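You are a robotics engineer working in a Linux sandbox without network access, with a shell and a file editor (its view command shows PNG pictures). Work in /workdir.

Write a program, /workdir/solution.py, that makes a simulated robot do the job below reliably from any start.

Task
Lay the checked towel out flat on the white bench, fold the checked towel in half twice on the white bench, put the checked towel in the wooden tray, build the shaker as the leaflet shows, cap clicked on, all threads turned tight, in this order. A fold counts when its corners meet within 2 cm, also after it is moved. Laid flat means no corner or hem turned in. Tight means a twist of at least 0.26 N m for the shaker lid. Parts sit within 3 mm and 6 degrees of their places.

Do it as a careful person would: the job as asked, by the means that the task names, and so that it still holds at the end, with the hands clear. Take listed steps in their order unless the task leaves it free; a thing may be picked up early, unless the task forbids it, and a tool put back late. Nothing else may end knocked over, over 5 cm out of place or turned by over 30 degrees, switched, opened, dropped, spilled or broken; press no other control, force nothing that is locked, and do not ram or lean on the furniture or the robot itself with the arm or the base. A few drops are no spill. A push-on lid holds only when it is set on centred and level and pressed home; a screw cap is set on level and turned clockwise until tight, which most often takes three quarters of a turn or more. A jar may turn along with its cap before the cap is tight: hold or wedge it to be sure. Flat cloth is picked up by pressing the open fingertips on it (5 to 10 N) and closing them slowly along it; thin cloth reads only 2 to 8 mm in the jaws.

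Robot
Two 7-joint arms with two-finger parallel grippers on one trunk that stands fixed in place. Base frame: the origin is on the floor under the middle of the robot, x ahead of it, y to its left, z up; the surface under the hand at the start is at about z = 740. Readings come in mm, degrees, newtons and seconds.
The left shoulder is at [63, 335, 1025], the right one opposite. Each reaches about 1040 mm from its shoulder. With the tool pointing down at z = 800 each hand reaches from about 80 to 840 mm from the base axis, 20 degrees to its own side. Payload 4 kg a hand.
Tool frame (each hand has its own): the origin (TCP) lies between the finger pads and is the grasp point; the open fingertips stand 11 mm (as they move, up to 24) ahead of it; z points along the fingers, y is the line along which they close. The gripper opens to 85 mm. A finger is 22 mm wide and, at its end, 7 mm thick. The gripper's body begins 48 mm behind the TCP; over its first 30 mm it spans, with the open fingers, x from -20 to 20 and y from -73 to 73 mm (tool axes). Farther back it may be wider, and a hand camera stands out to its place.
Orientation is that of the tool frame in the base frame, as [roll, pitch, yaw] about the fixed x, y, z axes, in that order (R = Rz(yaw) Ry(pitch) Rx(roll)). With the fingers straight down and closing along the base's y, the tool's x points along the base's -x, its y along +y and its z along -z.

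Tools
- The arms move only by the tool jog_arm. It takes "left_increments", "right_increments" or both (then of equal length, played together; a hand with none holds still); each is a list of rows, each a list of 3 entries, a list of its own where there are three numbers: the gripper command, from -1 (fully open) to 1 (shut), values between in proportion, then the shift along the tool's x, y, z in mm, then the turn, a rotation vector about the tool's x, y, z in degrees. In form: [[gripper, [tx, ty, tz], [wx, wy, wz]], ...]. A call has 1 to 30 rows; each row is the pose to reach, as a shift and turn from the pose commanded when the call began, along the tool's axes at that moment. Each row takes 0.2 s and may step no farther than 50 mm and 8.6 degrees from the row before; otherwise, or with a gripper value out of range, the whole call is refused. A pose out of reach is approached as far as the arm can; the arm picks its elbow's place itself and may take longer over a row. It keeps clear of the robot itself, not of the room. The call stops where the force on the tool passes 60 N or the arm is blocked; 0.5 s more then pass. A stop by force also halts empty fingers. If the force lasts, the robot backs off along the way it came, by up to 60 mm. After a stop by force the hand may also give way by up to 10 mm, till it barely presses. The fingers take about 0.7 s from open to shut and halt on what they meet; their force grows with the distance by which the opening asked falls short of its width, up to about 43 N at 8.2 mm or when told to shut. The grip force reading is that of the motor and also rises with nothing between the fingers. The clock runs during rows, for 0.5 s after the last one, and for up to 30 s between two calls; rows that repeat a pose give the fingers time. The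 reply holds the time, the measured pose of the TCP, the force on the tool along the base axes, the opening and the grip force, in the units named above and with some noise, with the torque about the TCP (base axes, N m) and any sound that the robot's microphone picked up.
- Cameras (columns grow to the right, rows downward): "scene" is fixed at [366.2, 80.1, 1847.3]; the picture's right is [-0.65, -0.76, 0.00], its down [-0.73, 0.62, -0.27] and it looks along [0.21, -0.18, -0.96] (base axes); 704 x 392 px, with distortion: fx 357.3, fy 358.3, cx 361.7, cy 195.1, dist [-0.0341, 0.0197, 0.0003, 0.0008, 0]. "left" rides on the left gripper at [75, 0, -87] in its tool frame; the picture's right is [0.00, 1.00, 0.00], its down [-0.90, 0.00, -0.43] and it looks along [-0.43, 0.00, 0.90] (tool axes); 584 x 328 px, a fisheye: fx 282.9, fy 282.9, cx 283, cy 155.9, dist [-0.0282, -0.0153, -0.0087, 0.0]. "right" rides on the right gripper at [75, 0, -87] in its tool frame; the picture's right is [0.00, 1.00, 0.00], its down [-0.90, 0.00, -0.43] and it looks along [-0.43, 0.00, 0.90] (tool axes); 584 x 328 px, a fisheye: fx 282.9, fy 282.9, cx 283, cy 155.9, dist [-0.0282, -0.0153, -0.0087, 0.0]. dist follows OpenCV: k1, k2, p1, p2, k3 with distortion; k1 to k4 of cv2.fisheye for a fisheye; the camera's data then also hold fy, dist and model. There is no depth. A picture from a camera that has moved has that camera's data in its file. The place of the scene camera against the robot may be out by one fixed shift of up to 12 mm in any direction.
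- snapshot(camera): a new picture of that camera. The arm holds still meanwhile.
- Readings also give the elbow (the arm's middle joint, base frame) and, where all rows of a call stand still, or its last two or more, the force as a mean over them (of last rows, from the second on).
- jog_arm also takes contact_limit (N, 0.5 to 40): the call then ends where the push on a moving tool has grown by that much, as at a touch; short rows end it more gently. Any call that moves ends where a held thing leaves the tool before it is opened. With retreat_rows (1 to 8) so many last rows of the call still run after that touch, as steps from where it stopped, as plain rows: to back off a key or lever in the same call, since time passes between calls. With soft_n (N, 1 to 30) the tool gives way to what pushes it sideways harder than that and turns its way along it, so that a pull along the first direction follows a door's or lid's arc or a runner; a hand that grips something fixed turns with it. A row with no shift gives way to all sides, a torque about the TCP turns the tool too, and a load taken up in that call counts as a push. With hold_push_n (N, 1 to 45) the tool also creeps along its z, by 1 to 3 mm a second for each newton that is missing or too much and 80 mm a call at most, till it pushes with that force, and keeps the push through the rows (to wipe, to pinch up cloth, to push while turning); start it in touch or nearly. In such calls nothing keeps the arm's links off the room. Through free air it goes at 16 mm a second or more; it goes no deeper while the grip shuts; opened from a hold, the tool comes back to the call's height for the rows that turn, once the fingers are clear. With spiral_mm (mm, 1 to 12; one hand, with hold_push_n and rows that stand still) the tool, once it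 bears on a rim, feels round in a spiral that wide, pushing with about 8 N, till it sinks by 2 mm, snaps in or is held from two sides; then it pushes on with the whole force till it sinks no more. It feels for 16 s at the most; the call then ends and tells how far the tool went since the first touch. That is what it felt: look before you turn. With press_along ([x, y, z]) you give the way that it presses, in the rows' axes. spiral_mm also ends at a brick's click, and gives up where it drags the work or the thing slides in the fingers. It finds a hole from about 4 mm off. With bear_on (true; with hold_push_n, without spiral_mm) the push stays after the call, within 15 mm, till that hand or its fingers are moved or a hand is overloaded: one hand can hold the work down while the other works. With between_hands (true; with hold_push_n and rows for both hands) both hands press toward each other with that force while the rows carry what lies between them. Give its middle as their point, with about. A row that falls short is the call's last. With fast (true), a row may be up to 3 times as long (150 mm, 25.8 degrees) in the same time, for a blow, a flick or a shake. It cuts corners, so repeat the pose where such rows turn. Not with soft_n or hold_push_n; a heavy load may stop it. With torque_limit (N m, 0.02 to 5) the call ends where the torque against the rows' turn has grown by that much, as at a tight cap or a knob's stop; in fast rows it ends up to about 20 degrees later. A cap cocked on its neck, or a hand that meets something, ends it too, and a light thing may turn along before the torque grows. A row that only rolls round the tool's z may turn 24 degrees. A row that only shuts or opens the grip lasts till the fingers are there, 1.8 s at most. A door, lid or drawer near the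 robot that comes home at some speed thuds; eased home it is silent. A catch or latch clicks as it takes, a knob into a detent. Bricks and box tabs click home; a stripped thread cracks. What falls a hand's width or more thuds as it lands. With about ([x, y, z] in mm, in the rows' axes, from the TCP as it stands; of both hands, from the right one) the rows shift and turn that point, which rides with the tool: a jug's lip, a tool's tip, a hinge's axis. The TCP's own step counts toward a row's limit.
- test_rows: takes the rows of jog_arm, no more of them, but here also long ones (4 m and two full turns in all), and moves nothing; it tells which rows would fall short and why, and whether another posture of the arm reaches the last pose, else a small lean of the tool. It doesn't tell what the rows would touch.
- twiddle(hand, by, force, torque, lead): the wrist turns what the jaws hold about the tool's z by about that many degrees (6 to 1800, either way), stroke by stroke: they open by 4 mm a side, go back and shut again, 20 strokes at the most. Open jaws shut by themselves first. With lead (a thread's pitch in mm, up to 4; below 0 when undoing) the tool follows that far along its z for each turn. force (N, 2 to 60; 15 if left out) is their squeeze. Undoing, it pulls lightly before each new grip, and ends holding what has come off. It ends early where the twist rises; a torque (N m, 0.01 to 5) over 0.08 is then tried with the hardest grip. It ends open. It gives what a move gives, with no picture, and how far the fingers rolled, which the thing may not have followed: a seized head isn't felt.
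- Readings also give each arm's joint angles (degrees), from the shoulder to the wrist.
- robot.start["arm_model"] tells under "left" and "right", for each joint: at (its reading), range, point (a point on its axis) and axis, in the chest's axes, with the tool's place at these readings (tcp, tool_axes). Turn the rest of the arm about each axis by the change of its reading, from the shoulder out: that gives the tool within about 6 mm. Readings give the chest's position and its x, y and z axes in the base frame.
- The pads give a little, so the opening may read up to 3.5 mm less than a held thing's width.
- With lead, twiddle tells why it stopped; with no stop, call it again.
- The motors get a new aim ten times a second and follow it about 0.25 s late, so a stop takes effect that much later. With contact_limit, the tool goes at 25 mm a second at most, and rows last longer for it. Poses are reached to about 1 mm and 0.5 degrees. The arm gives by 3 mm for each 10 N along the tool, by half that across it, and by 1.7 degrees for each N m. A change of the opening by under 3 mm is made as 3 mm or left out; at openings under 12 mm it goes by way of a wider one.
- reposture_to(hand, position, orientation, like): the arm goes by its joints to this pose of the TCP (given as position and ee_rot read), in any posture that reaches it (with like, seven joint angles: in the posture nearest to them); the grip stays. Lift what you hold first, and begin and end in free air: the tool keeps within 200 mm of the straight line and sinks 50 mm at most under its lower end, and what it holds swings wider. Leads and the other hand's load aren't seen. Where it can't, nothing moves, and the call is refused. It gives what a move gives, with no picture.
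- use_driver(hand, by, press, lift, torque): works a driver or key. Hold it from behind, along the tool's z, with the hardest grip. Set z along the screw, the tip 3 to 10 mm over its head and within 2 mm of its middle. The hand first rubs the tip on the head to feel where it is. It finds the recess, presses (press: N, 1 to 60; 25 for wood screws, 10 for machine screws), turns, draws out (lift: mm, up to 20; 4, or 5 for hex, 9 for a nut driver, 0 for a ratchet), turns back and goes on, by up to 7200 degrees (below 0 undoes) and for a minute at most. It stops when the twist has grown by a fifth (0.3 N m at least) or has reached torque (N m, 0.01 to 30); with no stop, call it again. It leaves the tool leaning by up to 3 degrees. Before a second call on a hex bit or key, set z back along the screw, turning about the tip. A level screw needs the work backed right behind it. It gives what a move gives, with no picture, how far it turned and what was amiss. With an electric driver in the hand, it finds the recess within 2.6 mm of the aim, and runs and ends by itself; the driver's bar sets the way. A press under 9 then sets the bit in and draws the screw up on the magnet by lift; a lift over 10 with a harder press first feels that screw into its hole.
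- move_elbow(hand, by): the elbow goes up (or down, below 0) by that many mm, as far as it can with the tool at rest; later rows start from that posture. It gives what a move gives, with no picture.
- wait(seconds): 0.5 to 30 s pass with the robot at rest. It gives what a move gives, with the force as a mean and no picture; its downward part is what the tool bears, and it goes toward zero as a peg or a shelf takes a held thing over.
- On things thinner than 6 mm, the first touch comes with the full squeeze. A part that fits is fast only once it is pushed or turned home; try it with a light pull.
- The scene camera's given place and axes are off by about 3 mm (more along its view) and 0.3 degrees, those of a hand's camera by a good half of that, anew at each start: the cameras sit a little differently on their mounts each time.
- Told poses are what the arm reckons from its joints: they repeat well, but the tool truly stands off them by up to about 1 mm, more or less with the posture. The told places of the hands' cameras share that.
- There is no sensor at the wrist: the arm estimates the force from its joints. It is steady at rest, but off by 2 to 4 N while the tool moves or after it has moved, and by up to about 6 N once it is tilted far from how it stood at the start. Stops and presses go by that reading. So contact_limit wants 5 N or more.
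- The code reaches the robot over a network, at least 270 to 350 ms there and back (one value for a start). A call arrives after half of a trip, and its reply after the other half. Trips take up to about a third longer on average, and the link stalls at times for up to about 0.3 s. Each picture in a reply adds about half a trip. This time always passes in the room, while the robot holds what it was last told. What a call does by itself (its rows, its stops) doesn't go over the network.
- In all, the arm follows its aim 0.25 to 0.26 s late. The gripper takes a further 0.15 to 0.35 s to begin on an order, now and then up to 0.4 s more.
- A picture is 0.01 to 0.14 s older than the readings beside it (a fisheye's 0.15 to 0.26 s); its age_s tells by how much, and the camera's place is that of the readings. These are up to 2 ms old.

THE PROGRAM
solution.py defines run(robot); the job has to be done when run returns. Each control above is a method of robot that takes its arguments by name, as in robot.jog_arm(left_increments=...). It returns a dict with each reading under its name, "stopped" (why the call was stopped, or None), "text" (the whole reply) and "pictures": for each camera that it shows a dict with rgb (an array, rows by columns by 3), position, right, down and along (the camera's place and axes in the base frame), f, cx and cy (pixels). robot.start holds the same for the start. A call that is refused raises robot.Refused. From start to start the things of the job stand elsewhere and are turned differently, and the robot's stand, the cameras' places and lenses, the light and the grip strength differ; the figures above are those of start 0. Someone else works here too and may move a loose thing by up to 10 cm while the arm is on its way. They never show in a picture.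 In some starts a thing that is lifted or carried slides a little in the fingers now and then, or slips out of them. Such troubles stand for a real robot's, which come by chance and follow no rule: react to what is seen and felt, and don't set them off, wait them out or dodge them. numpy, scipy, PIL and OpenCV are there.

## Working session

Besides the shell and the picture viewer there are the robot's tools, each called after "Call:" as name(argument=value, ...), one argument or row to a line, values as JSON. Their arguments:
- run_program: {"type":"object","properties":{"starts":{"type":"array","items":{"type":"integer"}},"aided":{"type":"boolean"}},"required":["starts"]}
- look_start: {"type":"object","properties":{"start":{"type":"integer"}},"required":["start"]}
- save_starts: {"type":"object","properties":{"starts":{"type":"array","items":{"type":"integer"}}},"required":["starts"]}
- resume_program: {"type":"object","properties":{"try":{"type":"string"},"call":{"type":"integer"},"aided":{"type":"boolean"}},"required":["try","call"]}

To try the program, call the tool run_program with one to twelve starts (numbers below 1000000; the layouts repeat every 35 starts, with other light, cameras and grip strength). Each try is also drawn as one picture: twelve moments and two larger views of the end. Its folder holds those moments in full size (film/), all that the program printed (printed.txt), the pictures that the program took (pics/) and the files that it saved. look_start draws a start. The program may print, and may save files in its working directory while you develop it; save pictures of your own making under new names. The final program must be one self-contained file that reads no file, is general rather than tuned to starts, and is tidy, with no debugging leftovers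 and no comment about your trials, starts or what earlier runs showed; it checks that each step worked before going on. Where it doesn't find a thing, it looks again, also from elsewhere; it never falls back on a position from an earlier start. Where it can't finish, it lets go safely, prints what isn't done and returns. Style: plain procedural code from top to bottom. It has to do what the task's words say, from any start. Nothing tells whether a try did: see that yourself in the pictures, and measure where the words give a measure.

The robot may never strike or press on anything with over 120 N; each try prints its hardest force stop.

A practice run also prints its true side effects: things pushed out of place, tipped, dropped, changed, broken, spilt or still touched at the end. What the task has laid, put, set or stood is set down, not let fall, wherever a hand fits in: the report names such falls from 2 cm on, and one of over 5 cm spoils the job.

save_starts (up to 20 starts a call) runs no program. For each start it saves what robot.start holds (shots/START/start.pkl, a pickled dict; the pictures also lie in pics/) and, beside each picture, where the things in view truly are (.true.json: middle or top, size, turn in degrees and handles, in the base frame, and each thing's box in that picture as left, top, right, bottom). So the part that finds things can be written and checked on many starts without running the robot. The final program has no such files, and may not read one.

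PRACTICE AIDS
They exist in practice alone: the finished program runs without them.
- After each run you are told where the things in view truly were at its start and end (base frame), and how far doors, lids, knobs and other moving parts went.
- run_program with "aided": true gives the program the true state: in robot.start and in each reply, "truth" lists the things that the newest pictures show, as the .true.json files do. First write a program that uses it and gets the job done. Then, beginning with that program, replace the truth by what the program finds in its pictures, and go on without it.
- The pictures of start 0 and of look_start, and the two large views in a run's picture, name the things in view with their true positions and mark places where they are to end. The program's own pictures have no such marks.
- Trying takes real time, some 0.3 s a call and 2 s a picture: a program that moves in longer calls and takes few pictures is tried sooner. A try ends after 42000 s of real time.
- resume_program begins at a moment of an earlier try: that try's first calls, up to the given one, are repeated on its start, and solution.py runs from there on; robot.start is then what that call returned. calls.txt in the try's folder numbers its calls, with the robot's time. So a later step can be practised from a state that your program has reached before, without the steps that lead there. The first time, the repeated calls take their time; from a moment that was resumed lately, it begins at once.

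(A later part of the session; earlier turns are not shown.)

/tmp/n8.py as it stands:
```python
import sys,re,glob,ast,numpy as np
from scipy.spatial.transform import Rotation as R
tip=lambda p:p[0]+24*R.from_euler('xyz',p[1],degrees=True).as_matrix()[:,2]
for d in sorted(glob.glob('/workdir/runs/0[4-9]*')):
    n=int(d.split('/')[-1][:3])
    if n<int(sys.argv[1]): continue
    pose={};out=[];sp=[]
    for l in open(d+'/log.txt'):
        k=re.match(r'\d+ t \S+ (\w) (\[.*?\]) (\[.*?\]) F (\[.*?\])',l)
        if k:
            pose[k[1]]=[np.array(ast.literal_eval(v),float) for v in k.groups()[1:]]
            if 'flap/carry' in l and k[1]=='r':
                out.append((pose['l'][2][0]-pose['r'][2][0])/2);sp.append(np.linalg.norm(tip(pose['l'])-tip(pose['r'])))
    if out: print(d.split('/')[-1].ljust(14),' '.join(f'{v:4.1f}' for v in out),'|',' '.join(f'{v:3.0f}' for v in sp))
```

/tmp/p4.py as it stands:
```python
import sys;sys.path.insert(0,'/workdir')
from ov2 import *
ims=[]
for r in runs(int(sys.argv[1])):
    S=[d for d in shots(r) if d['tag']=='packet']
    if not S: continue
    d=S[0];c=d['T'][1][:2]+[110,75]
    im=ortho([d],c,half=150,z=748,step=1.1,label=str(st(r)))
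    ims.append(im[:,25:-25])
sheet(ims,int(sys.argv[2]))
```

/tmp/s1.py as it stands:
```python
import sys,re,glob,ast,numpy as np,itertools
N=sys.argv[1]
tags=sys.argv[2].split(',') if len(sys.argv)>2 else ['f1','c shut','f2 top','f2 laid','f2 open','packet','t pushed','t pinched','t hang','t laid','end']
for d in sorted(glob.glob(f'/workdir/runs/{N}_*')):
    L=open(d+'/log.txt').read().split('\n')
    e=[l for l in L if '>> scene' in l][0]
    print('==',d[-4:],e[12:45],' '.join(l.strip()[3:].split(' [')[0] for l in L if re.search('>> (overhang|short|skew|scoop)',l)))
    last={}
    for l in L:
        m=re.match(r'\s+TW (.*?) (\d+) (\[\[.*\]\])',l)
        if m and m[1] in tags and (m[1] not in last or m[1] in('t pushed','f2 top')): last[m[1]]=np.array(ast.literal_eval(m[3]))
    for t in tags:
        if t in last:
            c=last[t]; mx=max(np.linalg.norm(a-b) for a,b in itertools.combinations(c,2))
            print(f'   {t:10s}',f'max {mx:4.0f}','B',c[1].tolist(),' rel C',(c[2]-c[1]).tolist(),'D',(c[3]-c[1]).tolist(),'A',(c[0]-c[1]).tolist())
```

```bash
cd /workdir; python3 /tmp/q1.py 47; python3 /tmp/s1.py 047 | awk '/^==/{print} /f1 |f2 open|t laid|end  /{print}' | cut -c1-190; python3 /tmp/n12.py 47 | cut -c1-400; python3 /tmp/n8.py 47; python3 /tmp/p4.py 47 6
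```

```text
047_start1 382.7 A [  5   1 -41] D [ -2   2 -40] g 2.8/40 2.4/40 2.4/40 max 7
047_start10 278.2 A [  2   0 -39] D [  1   1 -36] g 2.9/33 2.3/33 2.3/33 max 18
047_start11 282.3 A [  3  -1 -38] D [  1   0 -38] g 2.5/40 2.5/40 2.5/40 max 11
047_start12 330.0 A [  6  -1 -38] D [ -1   1 -39] g 2.3/39 2.3/39 2.3/39 max 6
047_start13 281.2 A [  7  -1 -37] D [  1   0 -39] g 2.4/42 2.4/42 2.4/42 max 35
047_start27 380.6 A [ 12   0 -44] D [  9   0 -44] g 2.6/28 2.6/28 2.6/28 max 14
047_start30 231.6 A [ -1   1 -36] D [ -4   1 -31] g 4.0/26 2.5/26 2.5/26 max 14
047_start4 331.5 A [  5   0 -40] D [  0   1 -40] g 2.4/44 2.4/43 2.4/44 max 11
047_start5 377.7 A [ -4   0 -32] D [-10   1 -14] g 2.4/25 2.4/25 2.4/24 max 26
047_start6 329.1 A [  1  -1 -36] D [  2   1 -39] g 2.4/38 2.4/38 2.4/38 max 11
047_start7 330.6 A [  5   0 -40] D [  0   0 -39] g 2.9/33 2.5/33 2.5/33 max 10
047_start8 379.0 A [  5  -1 -39] D [ -1   1 -41] g 2.8/32 2.5/32 2.5/32 max 14
== art1  [593. -99.] 382.7 [838, 806] (ar overhang 2.8 scoop 2.1 short 15 short 11 overhang 4.5
   f1         max  322 B [368, -241, 741]  rel C [2, -7, 0] D [-7, 306, -1] A [-9, 315, -4]
   f2 open    max    7 B [377, -136, 741]  rel C [2, -4, 1] D [2, -1, 2] A [4, 2, 4]
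   t laid     max    8 B [504, 167, 771]  rel C [0, -4, 3] D [2, -3, 5] A [1, 1, 8]
   end        max    8 B [489, 166, 747]  rel C [1, -3, 1] D [1, -1, 3] A [0, 4, 4]
== rt10  [488. -96.] 278.2 [726, 677] (ar overhang 2.9 scoop 2.3 short 22 short 13 overhang 4.9
   f1         max  322 B [264, -245, 740]  rel C [2, -8, 1] D [-4, 304, -9] A [-4, 314, -13]
   f2 open    max   18 B [280, -112, 741]  rel C [1, -6, 1] D [10, -14, 5] A [10, -10, 6]
   t laid     max   15 B [472, 149, 781]  rel C [3, -5, -1] D [8, -12, -2] A [12, -4, 5]
   end        max   14 B [455, 138, 747]  rel C [2, -1, 1] D [10, -9, 2] A [5, -6, 5]
== rt11  [ 490. -192.] 282.3 [725, 717] ( overhang 2.5 scoop 2.0 short 22 short 9 overhang 4.8
   f1         max  323 B [270, -349, 741]  rel C [1, -8, 1] D [-9, 305, -3] A [-8, 315, -7]
   f2 open    max   11 B [287, -219, 741]  rel C [-2, 2, 1] D [0, -1, 3] A [0, 5, 10]
   t laid     max   18 B [502, 34, 770]  rel C [-3, 1, 8] D [-4, 0, 12] A [-4, 6, 17]
   end        max   13 B [486, 32, 747]  rel C [-4, 1, 1] D [-6, -1, 3] A [-9, 8, 6]
== rt12  [540. -95.] 330.0 [774, 733] (ar overhang 2.3 scoop 2.7 short 22 short 22 short 14 overhang 4.6
   f1         max  318 B [316, -241, 737]  rel C [2, -3, 5] D [-6, 310, -1] A [-7, 315, -4]
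   f2 open    max    6 B [357, -102, 741]  rel C [0, 0, 2] D [-1, -4, 4] A [2, -1, 5]
   t laid     max   10 B [503, 139, 768]  rel C [0, 0, 3] D [-1, -6, 8] A [2, -2, 9]
   end        max    8 B [491, 137, 747]  rel C [1, 0, 2] D [-2, -6, 5] A [-2, 0, 5]
== rt13  [487. -98.] 281.2 [712, 745] (ar overhang 2.4 scoop 2.4 short 22 short 22 short 22 short 8 overhang 4.4
   f1         max  321 B [268, -245, 741]  rel C [1, -7, 1] D [-9, 306, -4] A [-8, 314, -10]
   f2 open    max   35 B [311, -117, 741]  rel C [-1, 1, 2] D [8, -25, 2] A [-3, 6, 13]
   t laid     max   36 B [413, 142, 771]  rel C [6, -2, 9] D [7, -27, 7] A [19, 3, 23]
   end        max   29 B [398, 138, 747]  rel C [1, 1, 2] D [8, -20, 19] A [-2, 3, 10]
== rt27  [592. -49.] 380.6 [836, 844] (ar overhang 2.6 scoop 1.9 short 8 short 8 short 8 overhang 4.5
   f1         max  322 B [366, -191, 741]  rel C [2, -9, 0] D [-5, 303, -7] A [-4, 313, -11]
   f2 open    max   14 B [368, -73, 741]  rel C [1, -3, 1] D [11, -9, 2] A [3, -3, 6]
   t laid     max   13 B [558, 199, 774]  rel C [1, -2, 1] D [6, -9, -5] A [7, -2, 6]
   end        max   20 B [541, 194, 747]  rel C [3, -1, 1] D [18, -7, 3] A [10, -1, 6]
== rt30  [439. -97.] 231.6 [657, 641] (ar overhang 4.0 scoop 2.5 short 22 short 8 overhang 4.7
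   f1         max  322 B [218, -244, 741]  rel C [3, -9, 0] D [-6, 303, -6] A [-6, 313, -10]
   f2 open    max   14 B [233, -116, 741]  rel C [1, -8, 1] D [5, -4, 5] A [7, -1, 11]
   t laid     max    9 B [317, 174, 780]  rel C [-1, -9, 1] D [0, -7, 2] A [2, -4, 7]
   end        max   10 B [283, 172, 747]  rel C [2, -1, 1] D [2, 1, 5] A [2, 7, 7]
== art4  [540. -96.] 331.5 [767, 799] (ar overhang 2.4 scoop 11.6 scoop 2.4 short 15 short 10 overhang 4.4
   f1         max  322 B [318, -236, 741]  rel C [1, -10, 1] D [-8, 304, -3] A [-9, 312, -5]
   f2 open    max   11 B [328, -120, 741]  rel C [-1, -6, 2] D [4, -10, 2] A [2, -7, 3]
   t laid     max    8 B [506, 158, 776]  rel C [1, -4, 2] D [3, -7, 2] A [4, -4, 6]
   end        max    9 B [487, 153, 747]  rel C [1, -3, 2] D [5, -7, 2] A [1, -3, 3]
== art5  [ 589. -151.] 377.7 [819, 843] ( overhang 2.4 scoop 2.0 short 22 short 22 short 22 short 14 overhang 5.1
   f1         max  339 B [369, -296, 740]  rel C [21, -22, 1] D [-13, 291, -6] A [-13, 315, -8]
   f2 open    max   26 B [398, -145, 741]  rel C [12, -23, 0] D [13, -4, 3] A [14, -16, 2]
   t laid     max   38 B [462, 117, 762]  rel C [-12, -33, 14] D [-8, -13, 19] A [-7, -26, 20]
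   end        max   26 B [425, 102, 747]  rel C [14, -22, 0] D [13, -3, 4] A [13, -11, 4]
== art6  [537. -98.] 329.1 [766, 807] (ar overhang 2.4 scoop 2.7 short 22 short 22 short 14 overhang 4.8
   f1         max  319 B [318, -247, 737]  rel C [0, -5, 6] D [-8, 309, -2] A [-11, 314, -6]
   f2 open    max   11 B [361, -109, 741]  rel C [-3, 1, 1] D [0, -2, 6] A [-4, 8, 6]
   t laid     max   15 B [470, 186, 770]  rel C [-3, 2, 7] D [-1, -3, 8] A [-3, 7, 13]
   end        max   14 B [454, 185, 747]  rel C [-3, 2, 1] D [-2, -3, 5] A [-6, 10, 5]
== art7  [540. -95.] 330.6 [769, 786] (ar overhang 2.9 scoop 2.5 short 20 short 9 overhang 4.4
   f1         max  323 B [315, -235, 741]  rel C [2, -8, 0] D [-5, 306, -3] A [-7, 315, -6]
   f2 open    max   10 B [330, -106, 741]  rel C [-1, -5, 2] D [1, -10, 2] A [2, -7, 4]
   t laid     max   11 B [543, 212, 775]  rel C [-2, -4, 3] D [-4, -10, 4] A [-2, -9, 5]
   end        max    9 B [525, 215, 747]  rel C [-1, -3, 1] D [-3, -8, 2] A [-3, -6, 4]
== art8  [588. -96.] 379.0 [820, 796] (ar overhang 2.8 scoop 2.5 short 17 short 12 overhang 4.5
   f1         max  322 B [367, -233, 736]  rel C [0, -11, 7] D [-8, 303, -1] A [-8, 311, -6]
   f2 open    max   14 B [376, -111, 741]  rel C [-1, -6, 1] D [2, -9, 4] A [6, -2, 13]
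   t laid     max    9 B [496, 200, 777]  rel C [-2, -5, 4] D [-1, -8, 3] A [2, -3, 3]
   end        max    9 B [474, 200, 747]  rel C [-1, -3, 1] D [0, -5, 4] A [2, 1, 8]
047 1    e383 l1 34 36 34 | FLAT AD 452 BC 452 AB 309 CD 315 z 1,1 1.0 top 6 gapR 23 gapL 1 32 34 34 32 34 38 32 32
047 10   e278 l1 34 34 34 | FLAT AD 443 BC 455 AB 310 CD 313 z 2,1 1.0 top 9 gapR 22 gapL 6 32 34 34 32 34 36 30 30
047 11   e282 l1 32 34 34 | FLAT AD 452 BC 455 AB 309 CD 315 z 3,1 1.0 top 10 gapR 7 gapL -8 30 34 34 34 34 36 30 28
047 12   e330 l1 32 8 8 | FLAT AD 405 BC 453 AB 302 CD 314 z 1,1 0.97 top 19 gapR 13 gapL 42 26 32 32 30 24 10 10 8 | l1 28 32 32 | FLAT AD 446 BC 454 AB 305 CD 315 z 1,1 1.0 top 8 gapR 10 gapL 1 16 32 32 32 34 36 
047 13   e281 l1 34 34 34 | FLAT AD 456 BC 457 AB 309 CD 314 z 5,1 1.0 top 8 gapR 0 gapL 26 30 34 34 36 34 36 30 34
047 27   e381 l1 34 34 36 | FLAT AD 454 BC 459 AB 309 CD 314 z 5,1 1.0 top 7 gapR -2 gapL 14 32 36 36 38 34 34 32 32
047 30   e232 l1 34 34 34 | FLAT AD 453 BC 458 AB 310 CD 314 z 2,1 1.0 top 8 gapR -1 gapL 5 30 34 34 32 34 36 32 30
047 4    e332 l1 34 36 34 | FLAT AD 452 BC 451 AB 308 CD 315 z 1,1 0.99 top 7 gapR 2 gapL 34 30 36 36 36 32 34 32 32
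047 5    e378 l1 8 8 8 | FLAT AD 389 BC 436 AB 256 CD 294 z 1,1 0.83 top 42 gapR -18 gapL 91 8 10 38 38 42 42 8 8 | l1 8 16 36 | l1 42 14 24 | l1 34 30 8 | FLAT AD 422 BC 454 AB 306 CD 314 z 1,6 0.97 top 20 gapR -1
047 6    e329 l1 34 34 30 | FLAT AD 442 BC 451 AB 297 CD 316 z 5,1 0.99 top 20 gapR -12 gapL 45 24 34 32 24 18 18 16 26 | l1 30 34 34 | FLAT AD 449 BC 449 AB 307 CD 316 z 1,1 1.0 top 10 gapR -19 gapL 40 24 32 34 32
047 7    e331 l1 34 36 36 | FLAT AD 456 BC 457 AB 309 CD 314 z 1,1 1.0 top 7 gapR 0 gapL 10 32 36 36 36 32 34 30 32
047 8    e379 l1 32 34 34 | FLAT AD 421 BC 425 AB 302 CD 314 z 1,15 0.95 top 15 gapR 30 gapL 5 30 34 34 34 34 36 32 30
047_start1      0.1  0.3  0.7  0.1 -0.5  0.6 -0.2 -0.1 -0.8 -0.0 | 203 213 214 214 214 214 214 214 214 214
047_start10    -0.8  0.0 -0.7 -0.6  0.7  0.8  1.6  1.4  2.5  1.8 | 204 213 215 214 215 213 214 214 214 211
047_start11    -0.5 -0.2  0.4  1.2  0.8 -0.7 -1.8 -0.5 -1.0 -1.6 | 202 213 214 213 213 214 214 214 214 213
047_start12     1.2  5.5  5.8  3.4  0.9 -0.3  0.0 -0.5 -0.1 -0.4 | 203 208 209 208 206 203 202 203 203 203
047_start13     0.3  5.0  4.5  3.7  0.1  2.5  0.4  2.1  0.6 -0.5 | 201 207 207 206 202 199 198 199 198 198
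047_start27     0.6  0.6 -0.9  0.2 -0.2 -1.1 -0.6 -1.4 -0.9 -1.4 | 208 214 215 213 215 214 215 213 214 213
047_start30     0.2 -0.8 -0.4 -0.3  0.2  0.4 -0.4  0.0 -0.1  0.1 | 202 212 214 212 214 213 214 213 214 212
047_start4      0.9 -0.2  0.1  1.3  0.9  0.8  0.8  0.7  0.5  0.4 | 199 209 209 209 210 208 209 209 208 210
047_start5     -0.6  2.1  0.6  0.3  0.4 -0.6  0.9  0.9 -0.2 -0.1 | 198 209 209 208 208 206 209 209 208 208
047_start6      1.3  5.0  4.2  2.6  1.1  1.1  2.9  2.4  1.4  1.5 | 199 208 208 207 204 204 205 206 205 205
047_start7     -0.8  0.1 -0.6  0.3  0.6  0.5 -0.2 -1.4 -0.9  0.2 | 206 214 214 214 215 213 215 213 214 215
047_start8     -1.0 -1.3 -1.7 -0.0 -0.3 -0.3 -0.7 -0.7 -1.1 -0.8 | 206 215 213 214 213 214 213 214 214 214
```

View /tmp/v.png

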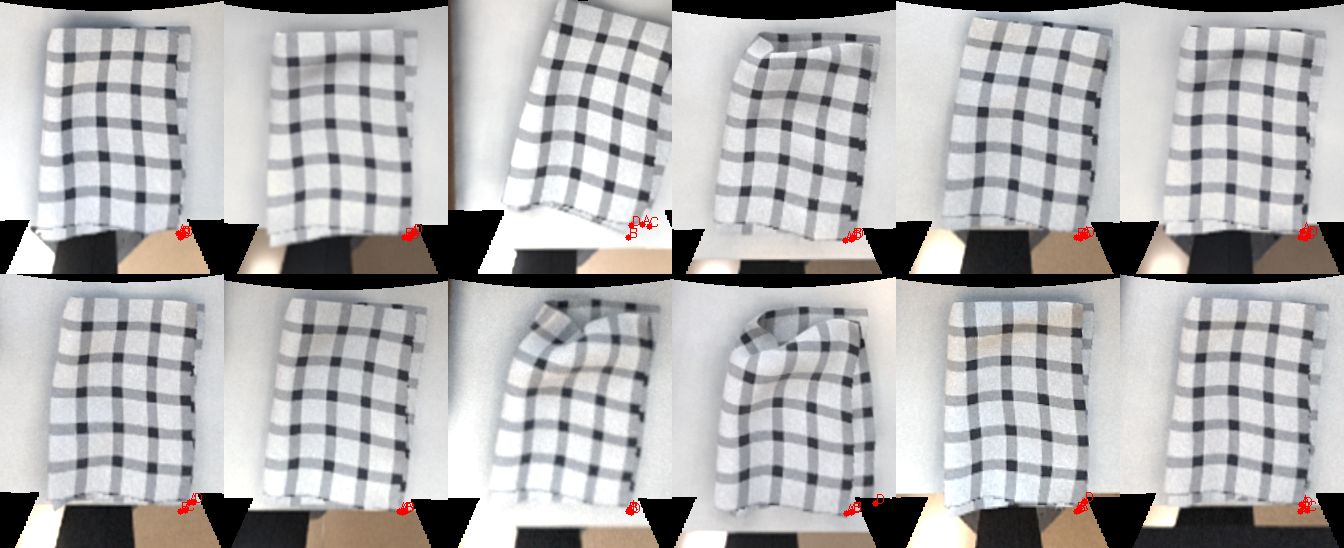

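```bash
cd /workdir; python3 /tmp/p6.py 46,47; cat /tmp/p6.py; cat /tmp/n12.py; for s in 5 8; do echo == $s; grep -E ">>|!!|TW (flat|l1|f1|start)" runs/047_start$s/log.txt | awk '!(/TW/ && (n++%2))' | cut -c1-170 | head -60; done
```

```text
047:4     ten  0.9 -0.2  0.1 gap 2.4 dB   3,  1 tip 526,  65 sq-tip   2,  7 sq-B 212 rot -2,0,0 move  0.7,-11.6, 1.4 g12 F [0.0, 2.0, 11.0] idle 2
046:27    ten  0.4 -0.4 -0.3 gap 2.9 dB   6, 11 tip 580, 107 sq-tip   3,  7 sq-B 219 rot -2,0,-1 move  0.8,-12.2, 0.6 g13 F [0.0, 0.0, 8.0] idle 0
047:30    ten  0.2 -0.8 -0.4 gap 2.5 dB   4,  5 tip 432,  58 sq-tip   4,  7 sq-B 224 rot -2,0,-1 move  1.5,-11.3, 1.2 g12 F [1.0, 3.0, 10.0] idle 0
046:17    ten  0.7  0.3  0.2 gap 2.4 dB   2,  5 tip 428, -43 sq-tip   4,  7 sq-B 225 rot -2,0,-1 move  2.4,-11.4, 1.3 g12 F [-0.0, 3.0, 11.0] idle 3
047:8     ten -1.0 -1.3 -1.7 gap 2.5 dB   3,  5 tip 578,  66 sq-tip   4,  6 sq-B 217 rot -2,0,-1 move  2.7,-10.9, 1.4 g12 F [0.0, 3.0, 12.0] idle 3
046:9     ten  0.8  0.6  0.5 gap 2.3 dB   3,  5 tip 476, -44 sq-tip   3,  7 sq-B 222 rot -2,0,-1 move  1.1,-12.1, 1.5 g12 F [-1.0, 2.0, 10.0] idle 1
046:28    ten  0.9  0.5  0.8 gap 2.4 dB   2,  6 tip 525,   2 sq-tip   3,  7 sq-B 212 rot -2,0,-2 move  0.3,-13.1, 1.1 g11 F [-1.0, 3.0, 7.0] idle -1
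047:27    ten  0.6  0.6 -0.9 gap 1.9 dB   2,  4 tip 584, 110 sq-tip   4,  7 sq-B 231 rot -2,0,-3 move  1.5,-12.0, 0.4 g13 F [-1.0, 3.0, 10.0] idle -1
046:33    ten  0.4 -0.4  0.5 gap 2.9 dB   2,  3 tip 574, -39 sq-tip   3,  7 sq-B 220 rot -2,0,-1 move  1.2,-11.8, 1.2 g13 F [1.0, 2.0, 12.0] idle 2
046:14    ten  0.5  0.8  0.3 gap 3.2 dB   2,  6 tip 481,  59 sq-tip   4,  7 sq-B 228 rot -2,0,-1 move  2.0,-10.5, 0.8 g13 F [0.0, 0.0, 7.0] idle -1
046:22    ten -0.4  0.2 -0.6 gap 2.4 dB   2,  5 tip 526,  43 sq-tip   4,  6 sq-B 224 rot -2,0,-1 move  2.5,-12.0, 1.4 g12 F [-1.0, 2.0, 10.0] idle 1
046:3     ten  1.4  1.9  1.1 gap 2.4 dB   1,  4 tip 580,  52 sq-tip   3,  7 sq-B 224 rot -2,0,0 move  0.7,-11.9, 1.7 g13 F [-1.0, 5.0, 10.0] idle 1
047:1     ten  0.1  0.3  0.7 gap 2.1 dB   3,  7 tip 581,  62 sq-tip   3,  7 sq-B 225 rot -2,0,-2 move  1.2,-10.9, 2.2 g13 F [0.0, 2.0, 11.0] idle 2
047:10    ten -0.8  0.0 -0.7 gap 2.3 dB   2,  4 tip 477,  61 sq-tip   3,  7 sq-B 221 rot -2,0,-2 move  0.7,-12.3, 1.4 g11 F [1.0, 3.0, 10.0] idle 2
047:7     ten -0.8  0.1 -0.6 gap 2.5 dB   3,  4 tip 534,  64 sq-tip   2,  7 sq-B 233 rot -3,0,0 move  0.8,-11.1, 1.4 g13 F [0.0, 3.0, 11.0] idle 2
047:11    ten -0.5 -0.2  0.4 gap 2.0 dB   3,  8 tip 481, -47 sq-tip   3,  7 sq-B 219 rot -2,0,-2 move  0.9,-12.8, 1.6 g13 F [1.0, 1.0, 9.0] idle 2
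046:2     ten  0.9  1.8  1.9 gap 2.5 dB   3,  6 tip 578, -39 sq-tip   3,  6 sq-B 223 rot -2,0,-1 move  0.6,-12.3, 0.5 g13 F [-3.0, 2.0, 10.0] idle 2
046:20    ten -0.5  0.3  0.6 gap 2.4 dB   3,  4 tip 429,   6 sq-tip   4, 10 sq-B 226 rot -2,0,-2 move  1.0,-11.0, 1.9 g12 F [1.0, 3.0, 8.0] idle 0
046:23    ten -0.4 -0.1  0.8 gap 2.9 dB   1,  4 tip 528, -41 sq-tip   3,  7 sq-B 219 rot -2,0,0 move  1.2,-13.0, 2.4 g14 F [-1.0, 2.0, 7.0] idle -1
047:5     ten -0.6  2.1  0.6 gap 2.0 dB   1,  5 tip 571,   6 sq-tip   3,  7 sq-B 208 rot -2,0,1 move  2.8,-13.1, 1.9 g15 F [1.0, 3.0, 10.0] idle 1
046:0     ten -0.6  2.6  2.0 gap 2.1 dB   5, 10 tip 528,  58 sq-tip   3,  7 sq-B 214 rot -3,0,-2 move  1.3,-11.1, 1.6 g15 F [0.0, 2.0, 12.0] idle 2
047:6     ten  1.3  5.0  4.2 gap 2.7 dB   2,  8 tip 525,  51 sq-tip   3,  7 sq-B 211 rot -2,0,-1 move  0.8,-11.5, 1.1 g12 F [-2.0, 4.0, 8.0] idle -1
047:12    ten  1.2  5.5  5.8 gap 2.7 dB   5, 13 tip 530,  59 sq-tip   3,  7 sq-B 217 rot -2,0,-1 move  1.0,-11.0, 1.6 g14 F [0.0, 4.0, 10.0] idle 1
047:13    ten  0.3  5.0  4.5 gap 2.4 dB   5, 11 tip 478,  56 sq-tip   3,  7 sq-B 212 rot -2,0,1 move  0.6,-11.6, 0.9 g12 F [-2.0, 3.0, 10.0] idle 2
import sys;sys.path.insert(0,'/workdir')
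from ov2 import *
import ast
from scipy.spatial.transform import Rotation as R
from multiprocessing import Pool
def f(r):
    S=shots(r);L=open(r+'/log.txt').read().split('\n')
    a=[d for d in S if d['tag']=='scoop'];b=[d for d in S if d['tag']=='scooped'];rod=[d for d in S if d['tag']=='rod']
    if not a or not b or 'T' not in a[-1]: return
    a,b,rod=a[-1],b[-1],rod[-1]
    P={};ten=[];lp=None
    for l in L:
        k=re.match(r'(\d+) t \S+ (\w) (\[.*?\]) (\[.*?\]) F (\[.*?\]) gap (\S+)',l)
        if k:
            v=[np.array(ast.literal_eval(x),float) for x in k.groups()[2:5]]+[float(k[6])]
            if k[2]=='r': P[int(k[1])]=v
            else: lp=v
            if 'flap/carry' in l and k[2]=='r': ten.append((lp[2][0]-v[2][0])/2)
    tip=lambda v:v[0]+m.tip_reach(v[3])*R.from_euler('xyz',v[1],degrees=True).as_matrix()[:,2]
    p0=P[a['n']-1];p1=P[a['n']+1];p2=P[max(n for n in P if n<b['n'])]
    t0,t1,t2=tip(p0),tip(p1),tip(p2)
    sq=m.end_check(pic(rod),t0[:2]+[10,5],np.array([1.,0]),np.array([0,1.]),11)
    if sq is None or len(ten)<3: return
    dB=(b['T']-a['T'])[1]
    g=[l for l in L if '>> scoop' in l][-1].split()[-1]
    return (max(ten[1:3])-ten[0],f"{r.split('/')[-1].replace('_start',':'):9} ten {ten[0]:4.1f} {ten[1]:4.1f} {ten[2]:4.1f} gap {g} dB {dB[0]:3.0f},{dB[1]:3.0f} tip {t0[0]:.0f},{t0[1]:4.0f} sq-tip {sq[0]-t0[0]:3.0f},{sq[1]-t0[1]:3.0f} sq-B {sq[0]-a['T'][1,0]:.0f} rot {p0[1][0]%360-180:.0f},{p0[1][1]:.0f},{p0[1][2]:.0f} move {t1[0]-t0[0]:4.1f},{t1[1]-t0[1]:5.1f},{t1[2]-740:4.1f} g{p1[3]:.0f} F {p1[2].round().tolist()} idle {p0[2][2]:.0f}")
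with Pool(8) as p: O=[o for o in p.map(f,[r for n in map(int,sys.argv[1].split(',')) for r in runs(n)]) if o]
for o in sorted(O): print(o[1])
import sys,re,glob,ast,numpy as np
for d in sorted(glob.glob('/workdir/runs/0[34]*')):
    n=int(d.split('/')[-1][:3])
    if n<int(sys.argv[1]): continue
    try: L=open(d+'/log.txt').read().split('STEP the first fold')[0].split('\n')
    except: continue
    out=[];T=None;foot=None
    for l in L:
        k=re.search(r'>> scene \[.*?\] (\S+) \[(\d+), (\d+)\]',l)
        if k: edge=float(k[1]);foot=(int(k[2]),int(k[3]))
        k=re.search(r'>> foot \[(\d+), (\d+)\]',l)
        if k: foot=(int(k[1]),int(k[2]))
        k=re.match(r'\s+TW (.*?) (\d+) (\[\[.*\]\]) (\S+) (\S+)',l)
        if k: T=np.array(ast.literal_eval(k[3]),float);tag=k[1];op=k[4];top=k[5]
        k=re.search(r'>> rows \[(.*?)\] (.*)',l)
        if k and T is not None:
            if tag=='flat': out.append(f"FLAT AD {np.linalg.norm(T[0]-T[3]):.0f} BC {np.linalg.norm(T[1]-T[2]):.0f} AB {np.linalg.norm(T[0]-T[1]):.0f} CD {np.linalg.norm(T[2]-T[3]):.0f} z {T[0,2]-740:.0f},{T[1,2]-740:.0f} {op} top {float(top)-740:.0f} gapR {foot[0]-T[1,0]:.0f} gapL {foot[1]-T[0,0]:.0f} "+' '.join(k[2].strip('[]').split()))
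            else: out.append('l1 '+' '.join(k[2].strip('[]').split()[:3]))
    if out: print(d.split('/')[-1].replace('_start',' ').ljust(8),f'e{edge:.0f}',' | '.join(out)[:200])
== 5
    >> variant 5 {}
    >> STEP laying the towel flat 0.0
    !! right hand out of reach, approached as far as the arm can: row 1
   TW start 6 [[397, -7, 744], [636, -179, 743], [773, -348, 741], [538, -153, 742]] 0.57 762.0
   TW start 9 [[397, -7, 744], [636, -179, 743], [773, -348, 741], [538, -153, 742]] 0.57 762.0
    >> scene [ 589. -151.] 377.7 [819, 843] (array([547.16500204, 141.23546731]), np.float64(1.5))
    >> seen strainer [ 553. -370.] 2.2
    >> seen ball [ 375. -217.] 1.4
    >> seen ring [ 576. -416.] 0.7
    >> seen lid [ 489. -433.] 0.0
    >> seen cap [ 825. -130.] 0.0
    >> seen bottle (array([ 643.63491493, -451.03554325,  817.        ]), 0, 0)
    >> seen strainer [ 558. -364.] 2.5
    >> seen ball [ 400. -371.] 1.7
    >> seen ring [ 544. -449.] 2.8
    >> seen lid [ 458. -449.] 1.9
    >> seen cap [ 782. -431.] 2.0
    >> seen bottle (array([ 648.00083107, -445.08801438,  817.        ]), 0, 0)
    >> nudge 13
    >> tray (array([551.16500204, 157.99343057]), np.float64(1.5))
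    >> leaflet {'left': np.float64(-7.145354838062985), 'right': np.float64(7.80796945861448)}
    >> foot [821, 845]
    >> tilts {'left': 0, 'right': 0}
   TW l1 38 [[665, -16, 741], [668, -302, 741], [522, -369, 757], [504, -147, 741]] 0.54 766.0
    >> rows [6 8 8 7 4 1 0 0 0 0 0] [ 8  8  8  8 16 20 18 16]
    >> tilts {'left': 0, 'right': 0}
   TW flat 51 [[754, -35, 741], [839, -277, 741], [414, -374, 744], [368, -84, 741]] 0.83 782.0
    >> rows [7 7 7 7 7 7 7 6 6 7 0] [ 8 10 38 38 42 42  8  8]
    >> tilts {'left': 0, 'right': 0}
    !! flat step failed
   TW l1 76 [[754, -37, 741], [835, -291, 741], [430, -376, 749], [369, -88, 741]] 0.83 781.0
    >> rows [7 7 7 7 6 7 6 6 6 7 0] [ 8 16 36 38 42 42  8  8]
    >> tilts {'left': 0, 'right': 0}
    !! flat step failed
   TW l1 101 [[754, -38, 741], [823, -305, 741], [462, -386, 754], [367, -92, 741]] 0.82 778.0
    >> rows [7 7 7 6 7 8 7 7 7 6 0] [42 14 24 40 40 42 42 42]
    >> tilts {'left': 0, 'right': 0}
   TW l1 111 [[640, -11, 741], [718, -307, 741], [385, -372, 631], [386, -75, 589]] 0.7 758.0
    >> rows [8 8 8 8 8 7 7 3 0 0 0] [34 30  8  8 20 18 12 12]
    >> tilts {'left': 0, 'right': 0}
   TW flat 125 [[786, 9, 741], [835, -293, 746], [382, -327, 741], [365, -13, 736]] 0.97 760.0
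    >> rows [8 8 8 8 8 8 8 8 8 8 8] [26 14 12 10 20 14  8  8]
    >> tilts {'left': 0, 'right': 0}
   TW l1 134 [[682, 18, 741], [710, -290, 741], [394, -331, 741], [361, -20, 729]] 0.72 781.0
    >> rows [8 8 8 8 8 8 3 7 0 0 0] [32 28 30 28 38 40 36 34]
    >> tilts {'left': 0, 'right': 0}
   TW flat 148 [[821, 9, 741], [834, -300, 741], [383, -328, 741], [364, -15, 735]] 1.0 750.0
    >> rows [8 8 8 8 8 8 8 8 8 8 8] [32 28 30 30 38 40 34 32]
    >> STEP the first fold 370.2
    >> tilts {'left': 0, 'right': 0}
   TW f1 160 [[356, 19, 732], [369, -296, 740], [390, -318, 741], [356, -5, 734]] 0.53 757.0
    >> rows [7 8 8 8 8 8 0 0]
    >> STEP the second fold 400.1
    >> left side 18
    >> overhang 2.4
    >> rod end moved [-4.  3.]
    >> scoop 2.0
    >> base [ 435.91392055 -169.26740805] [ 589.84802242 -167.88046444]
    >> corners [ 411. -201.] [ 593. -200.]
    >> corners [ 411. -201.] [ 593. -200.]
== 8
    >> variant 8 {}
    >> STEP laying the towel flat 0.0
   TW start 5 [[397, 43, 744], [636, -129, 743], [773, -298, 741], [538, -103, 742]] 0.57 762.0
   TW start 8 [[397, 43, 744], [636, -129, 743], [773, -298, 741], [538, -103, 742]] 0.57 762.0
    >> scene [588. -96.] 379.0 [820, 796] (array([597.84535442, 244.13244306]), np.float64(-10.5))
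    >> seen strainer [ 379. -163.] 1.2
    >> seen ball [ 501. -335.] 2.0
    >> seen ring [ 582. -364.] 0.6
    >> seen lid [378. -21.] 0.0
    >> seen cap [ 637. -387.] 1.8
    >> seen bottle None
    >> seen strainer [ 770. -339.] 1.7
    >> seen ball [ 503. -332.] 1.9
    >> seen ring [ 547. -402.] 2.5
    >> seen lid [ 424. -443.] 1.8
    >> seen cap [ 639. -385.] 2.0
    >> seen bottle (array([ 774.84583394, -423.51101567,  771.        ]), 90, np.float64(10.547040025240221))
    >> nudge -33
    >> leaflet {'left': np.float64(24.799028607986543), 'right': np.float64(9.845704311309078)}
    >> foot [824, 800]
    >> tilts {'left': 0, 'right': 0}
   TW l1 38 [[686, 66, 741], [697, -243, 744], [511, -309, 749], [530, -89, 741]] 0.59 766.0
    >> rows [8 8 8 8 5 3 1 0 0 0 0] [32 34 34 32 34 36 36 34]
    >> tilts {'left': 0, 'right': 0}
   TW flat 51 [[795, 67, 741], [794, -235, 755], [372, -252, 705], [376, 62, 703]] 0.95 755.0
    >> rows [8 8 8 8 8 8 8 8 8 8 0] [30 34 34 34 34 36 32 30]
    >> STEP the first fold 142.5
    >> tilts {'left': 0, 'right': 0}
   TW f1 63 [[359, 78, 730], [367, -233, 736], [367, -244, 743], [359, 70, 735]] 0.52 760.0
    >> rows [8 8 8 8 8 7 0 0]
    >> STEP the second fold 173.4
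    >> left side -1
    >> overhang 2.8
    >> rod end moved [7. 5.]
    >> scoop 2.5
    >> base [401.42646198 -88.36538166] [ 602.29280314 -105.43652882]
    >> corners [ 374. -118.] [ 603. -138.]
    >> corners [ 374. -118.] [ 603. -138.]
    >> corners [ 374. -118.] [ 603. -138.]
    >> outer [[43.0, -2.0], [206.0, -2.0]]
    >> corners [ 374. -120.] [ 603. -140.]
    >> outer [[43.0, 2.0], [206.0, -0.0]]
    >> corners [ 374. -117.] [ 603. -140.]
    >> corners [ 374. -118.] [ 603. -140.]
    >> corners [ 374. -119.] [ 603. -140.]
    >> packet [4 4 4 4 4 0 0 0]
    >> STEP putting the towel in the tray 266.4
    >> tray (array([601.84535442, 244.13244306]), np.float64(-10.5))
    >> short 17 [ 374. -119.]
    >> shift [-10.   0.] 16 [-5.  1.]
    >> short 12 [ 369. -118.]
    >> shift [-8.  0.] 14 [-11.   2.]
    >> hem [ 357. -117.]
    >> overhang 4.5
    >> in tray [  1. -14.]
    >> STEP end 332.6
```

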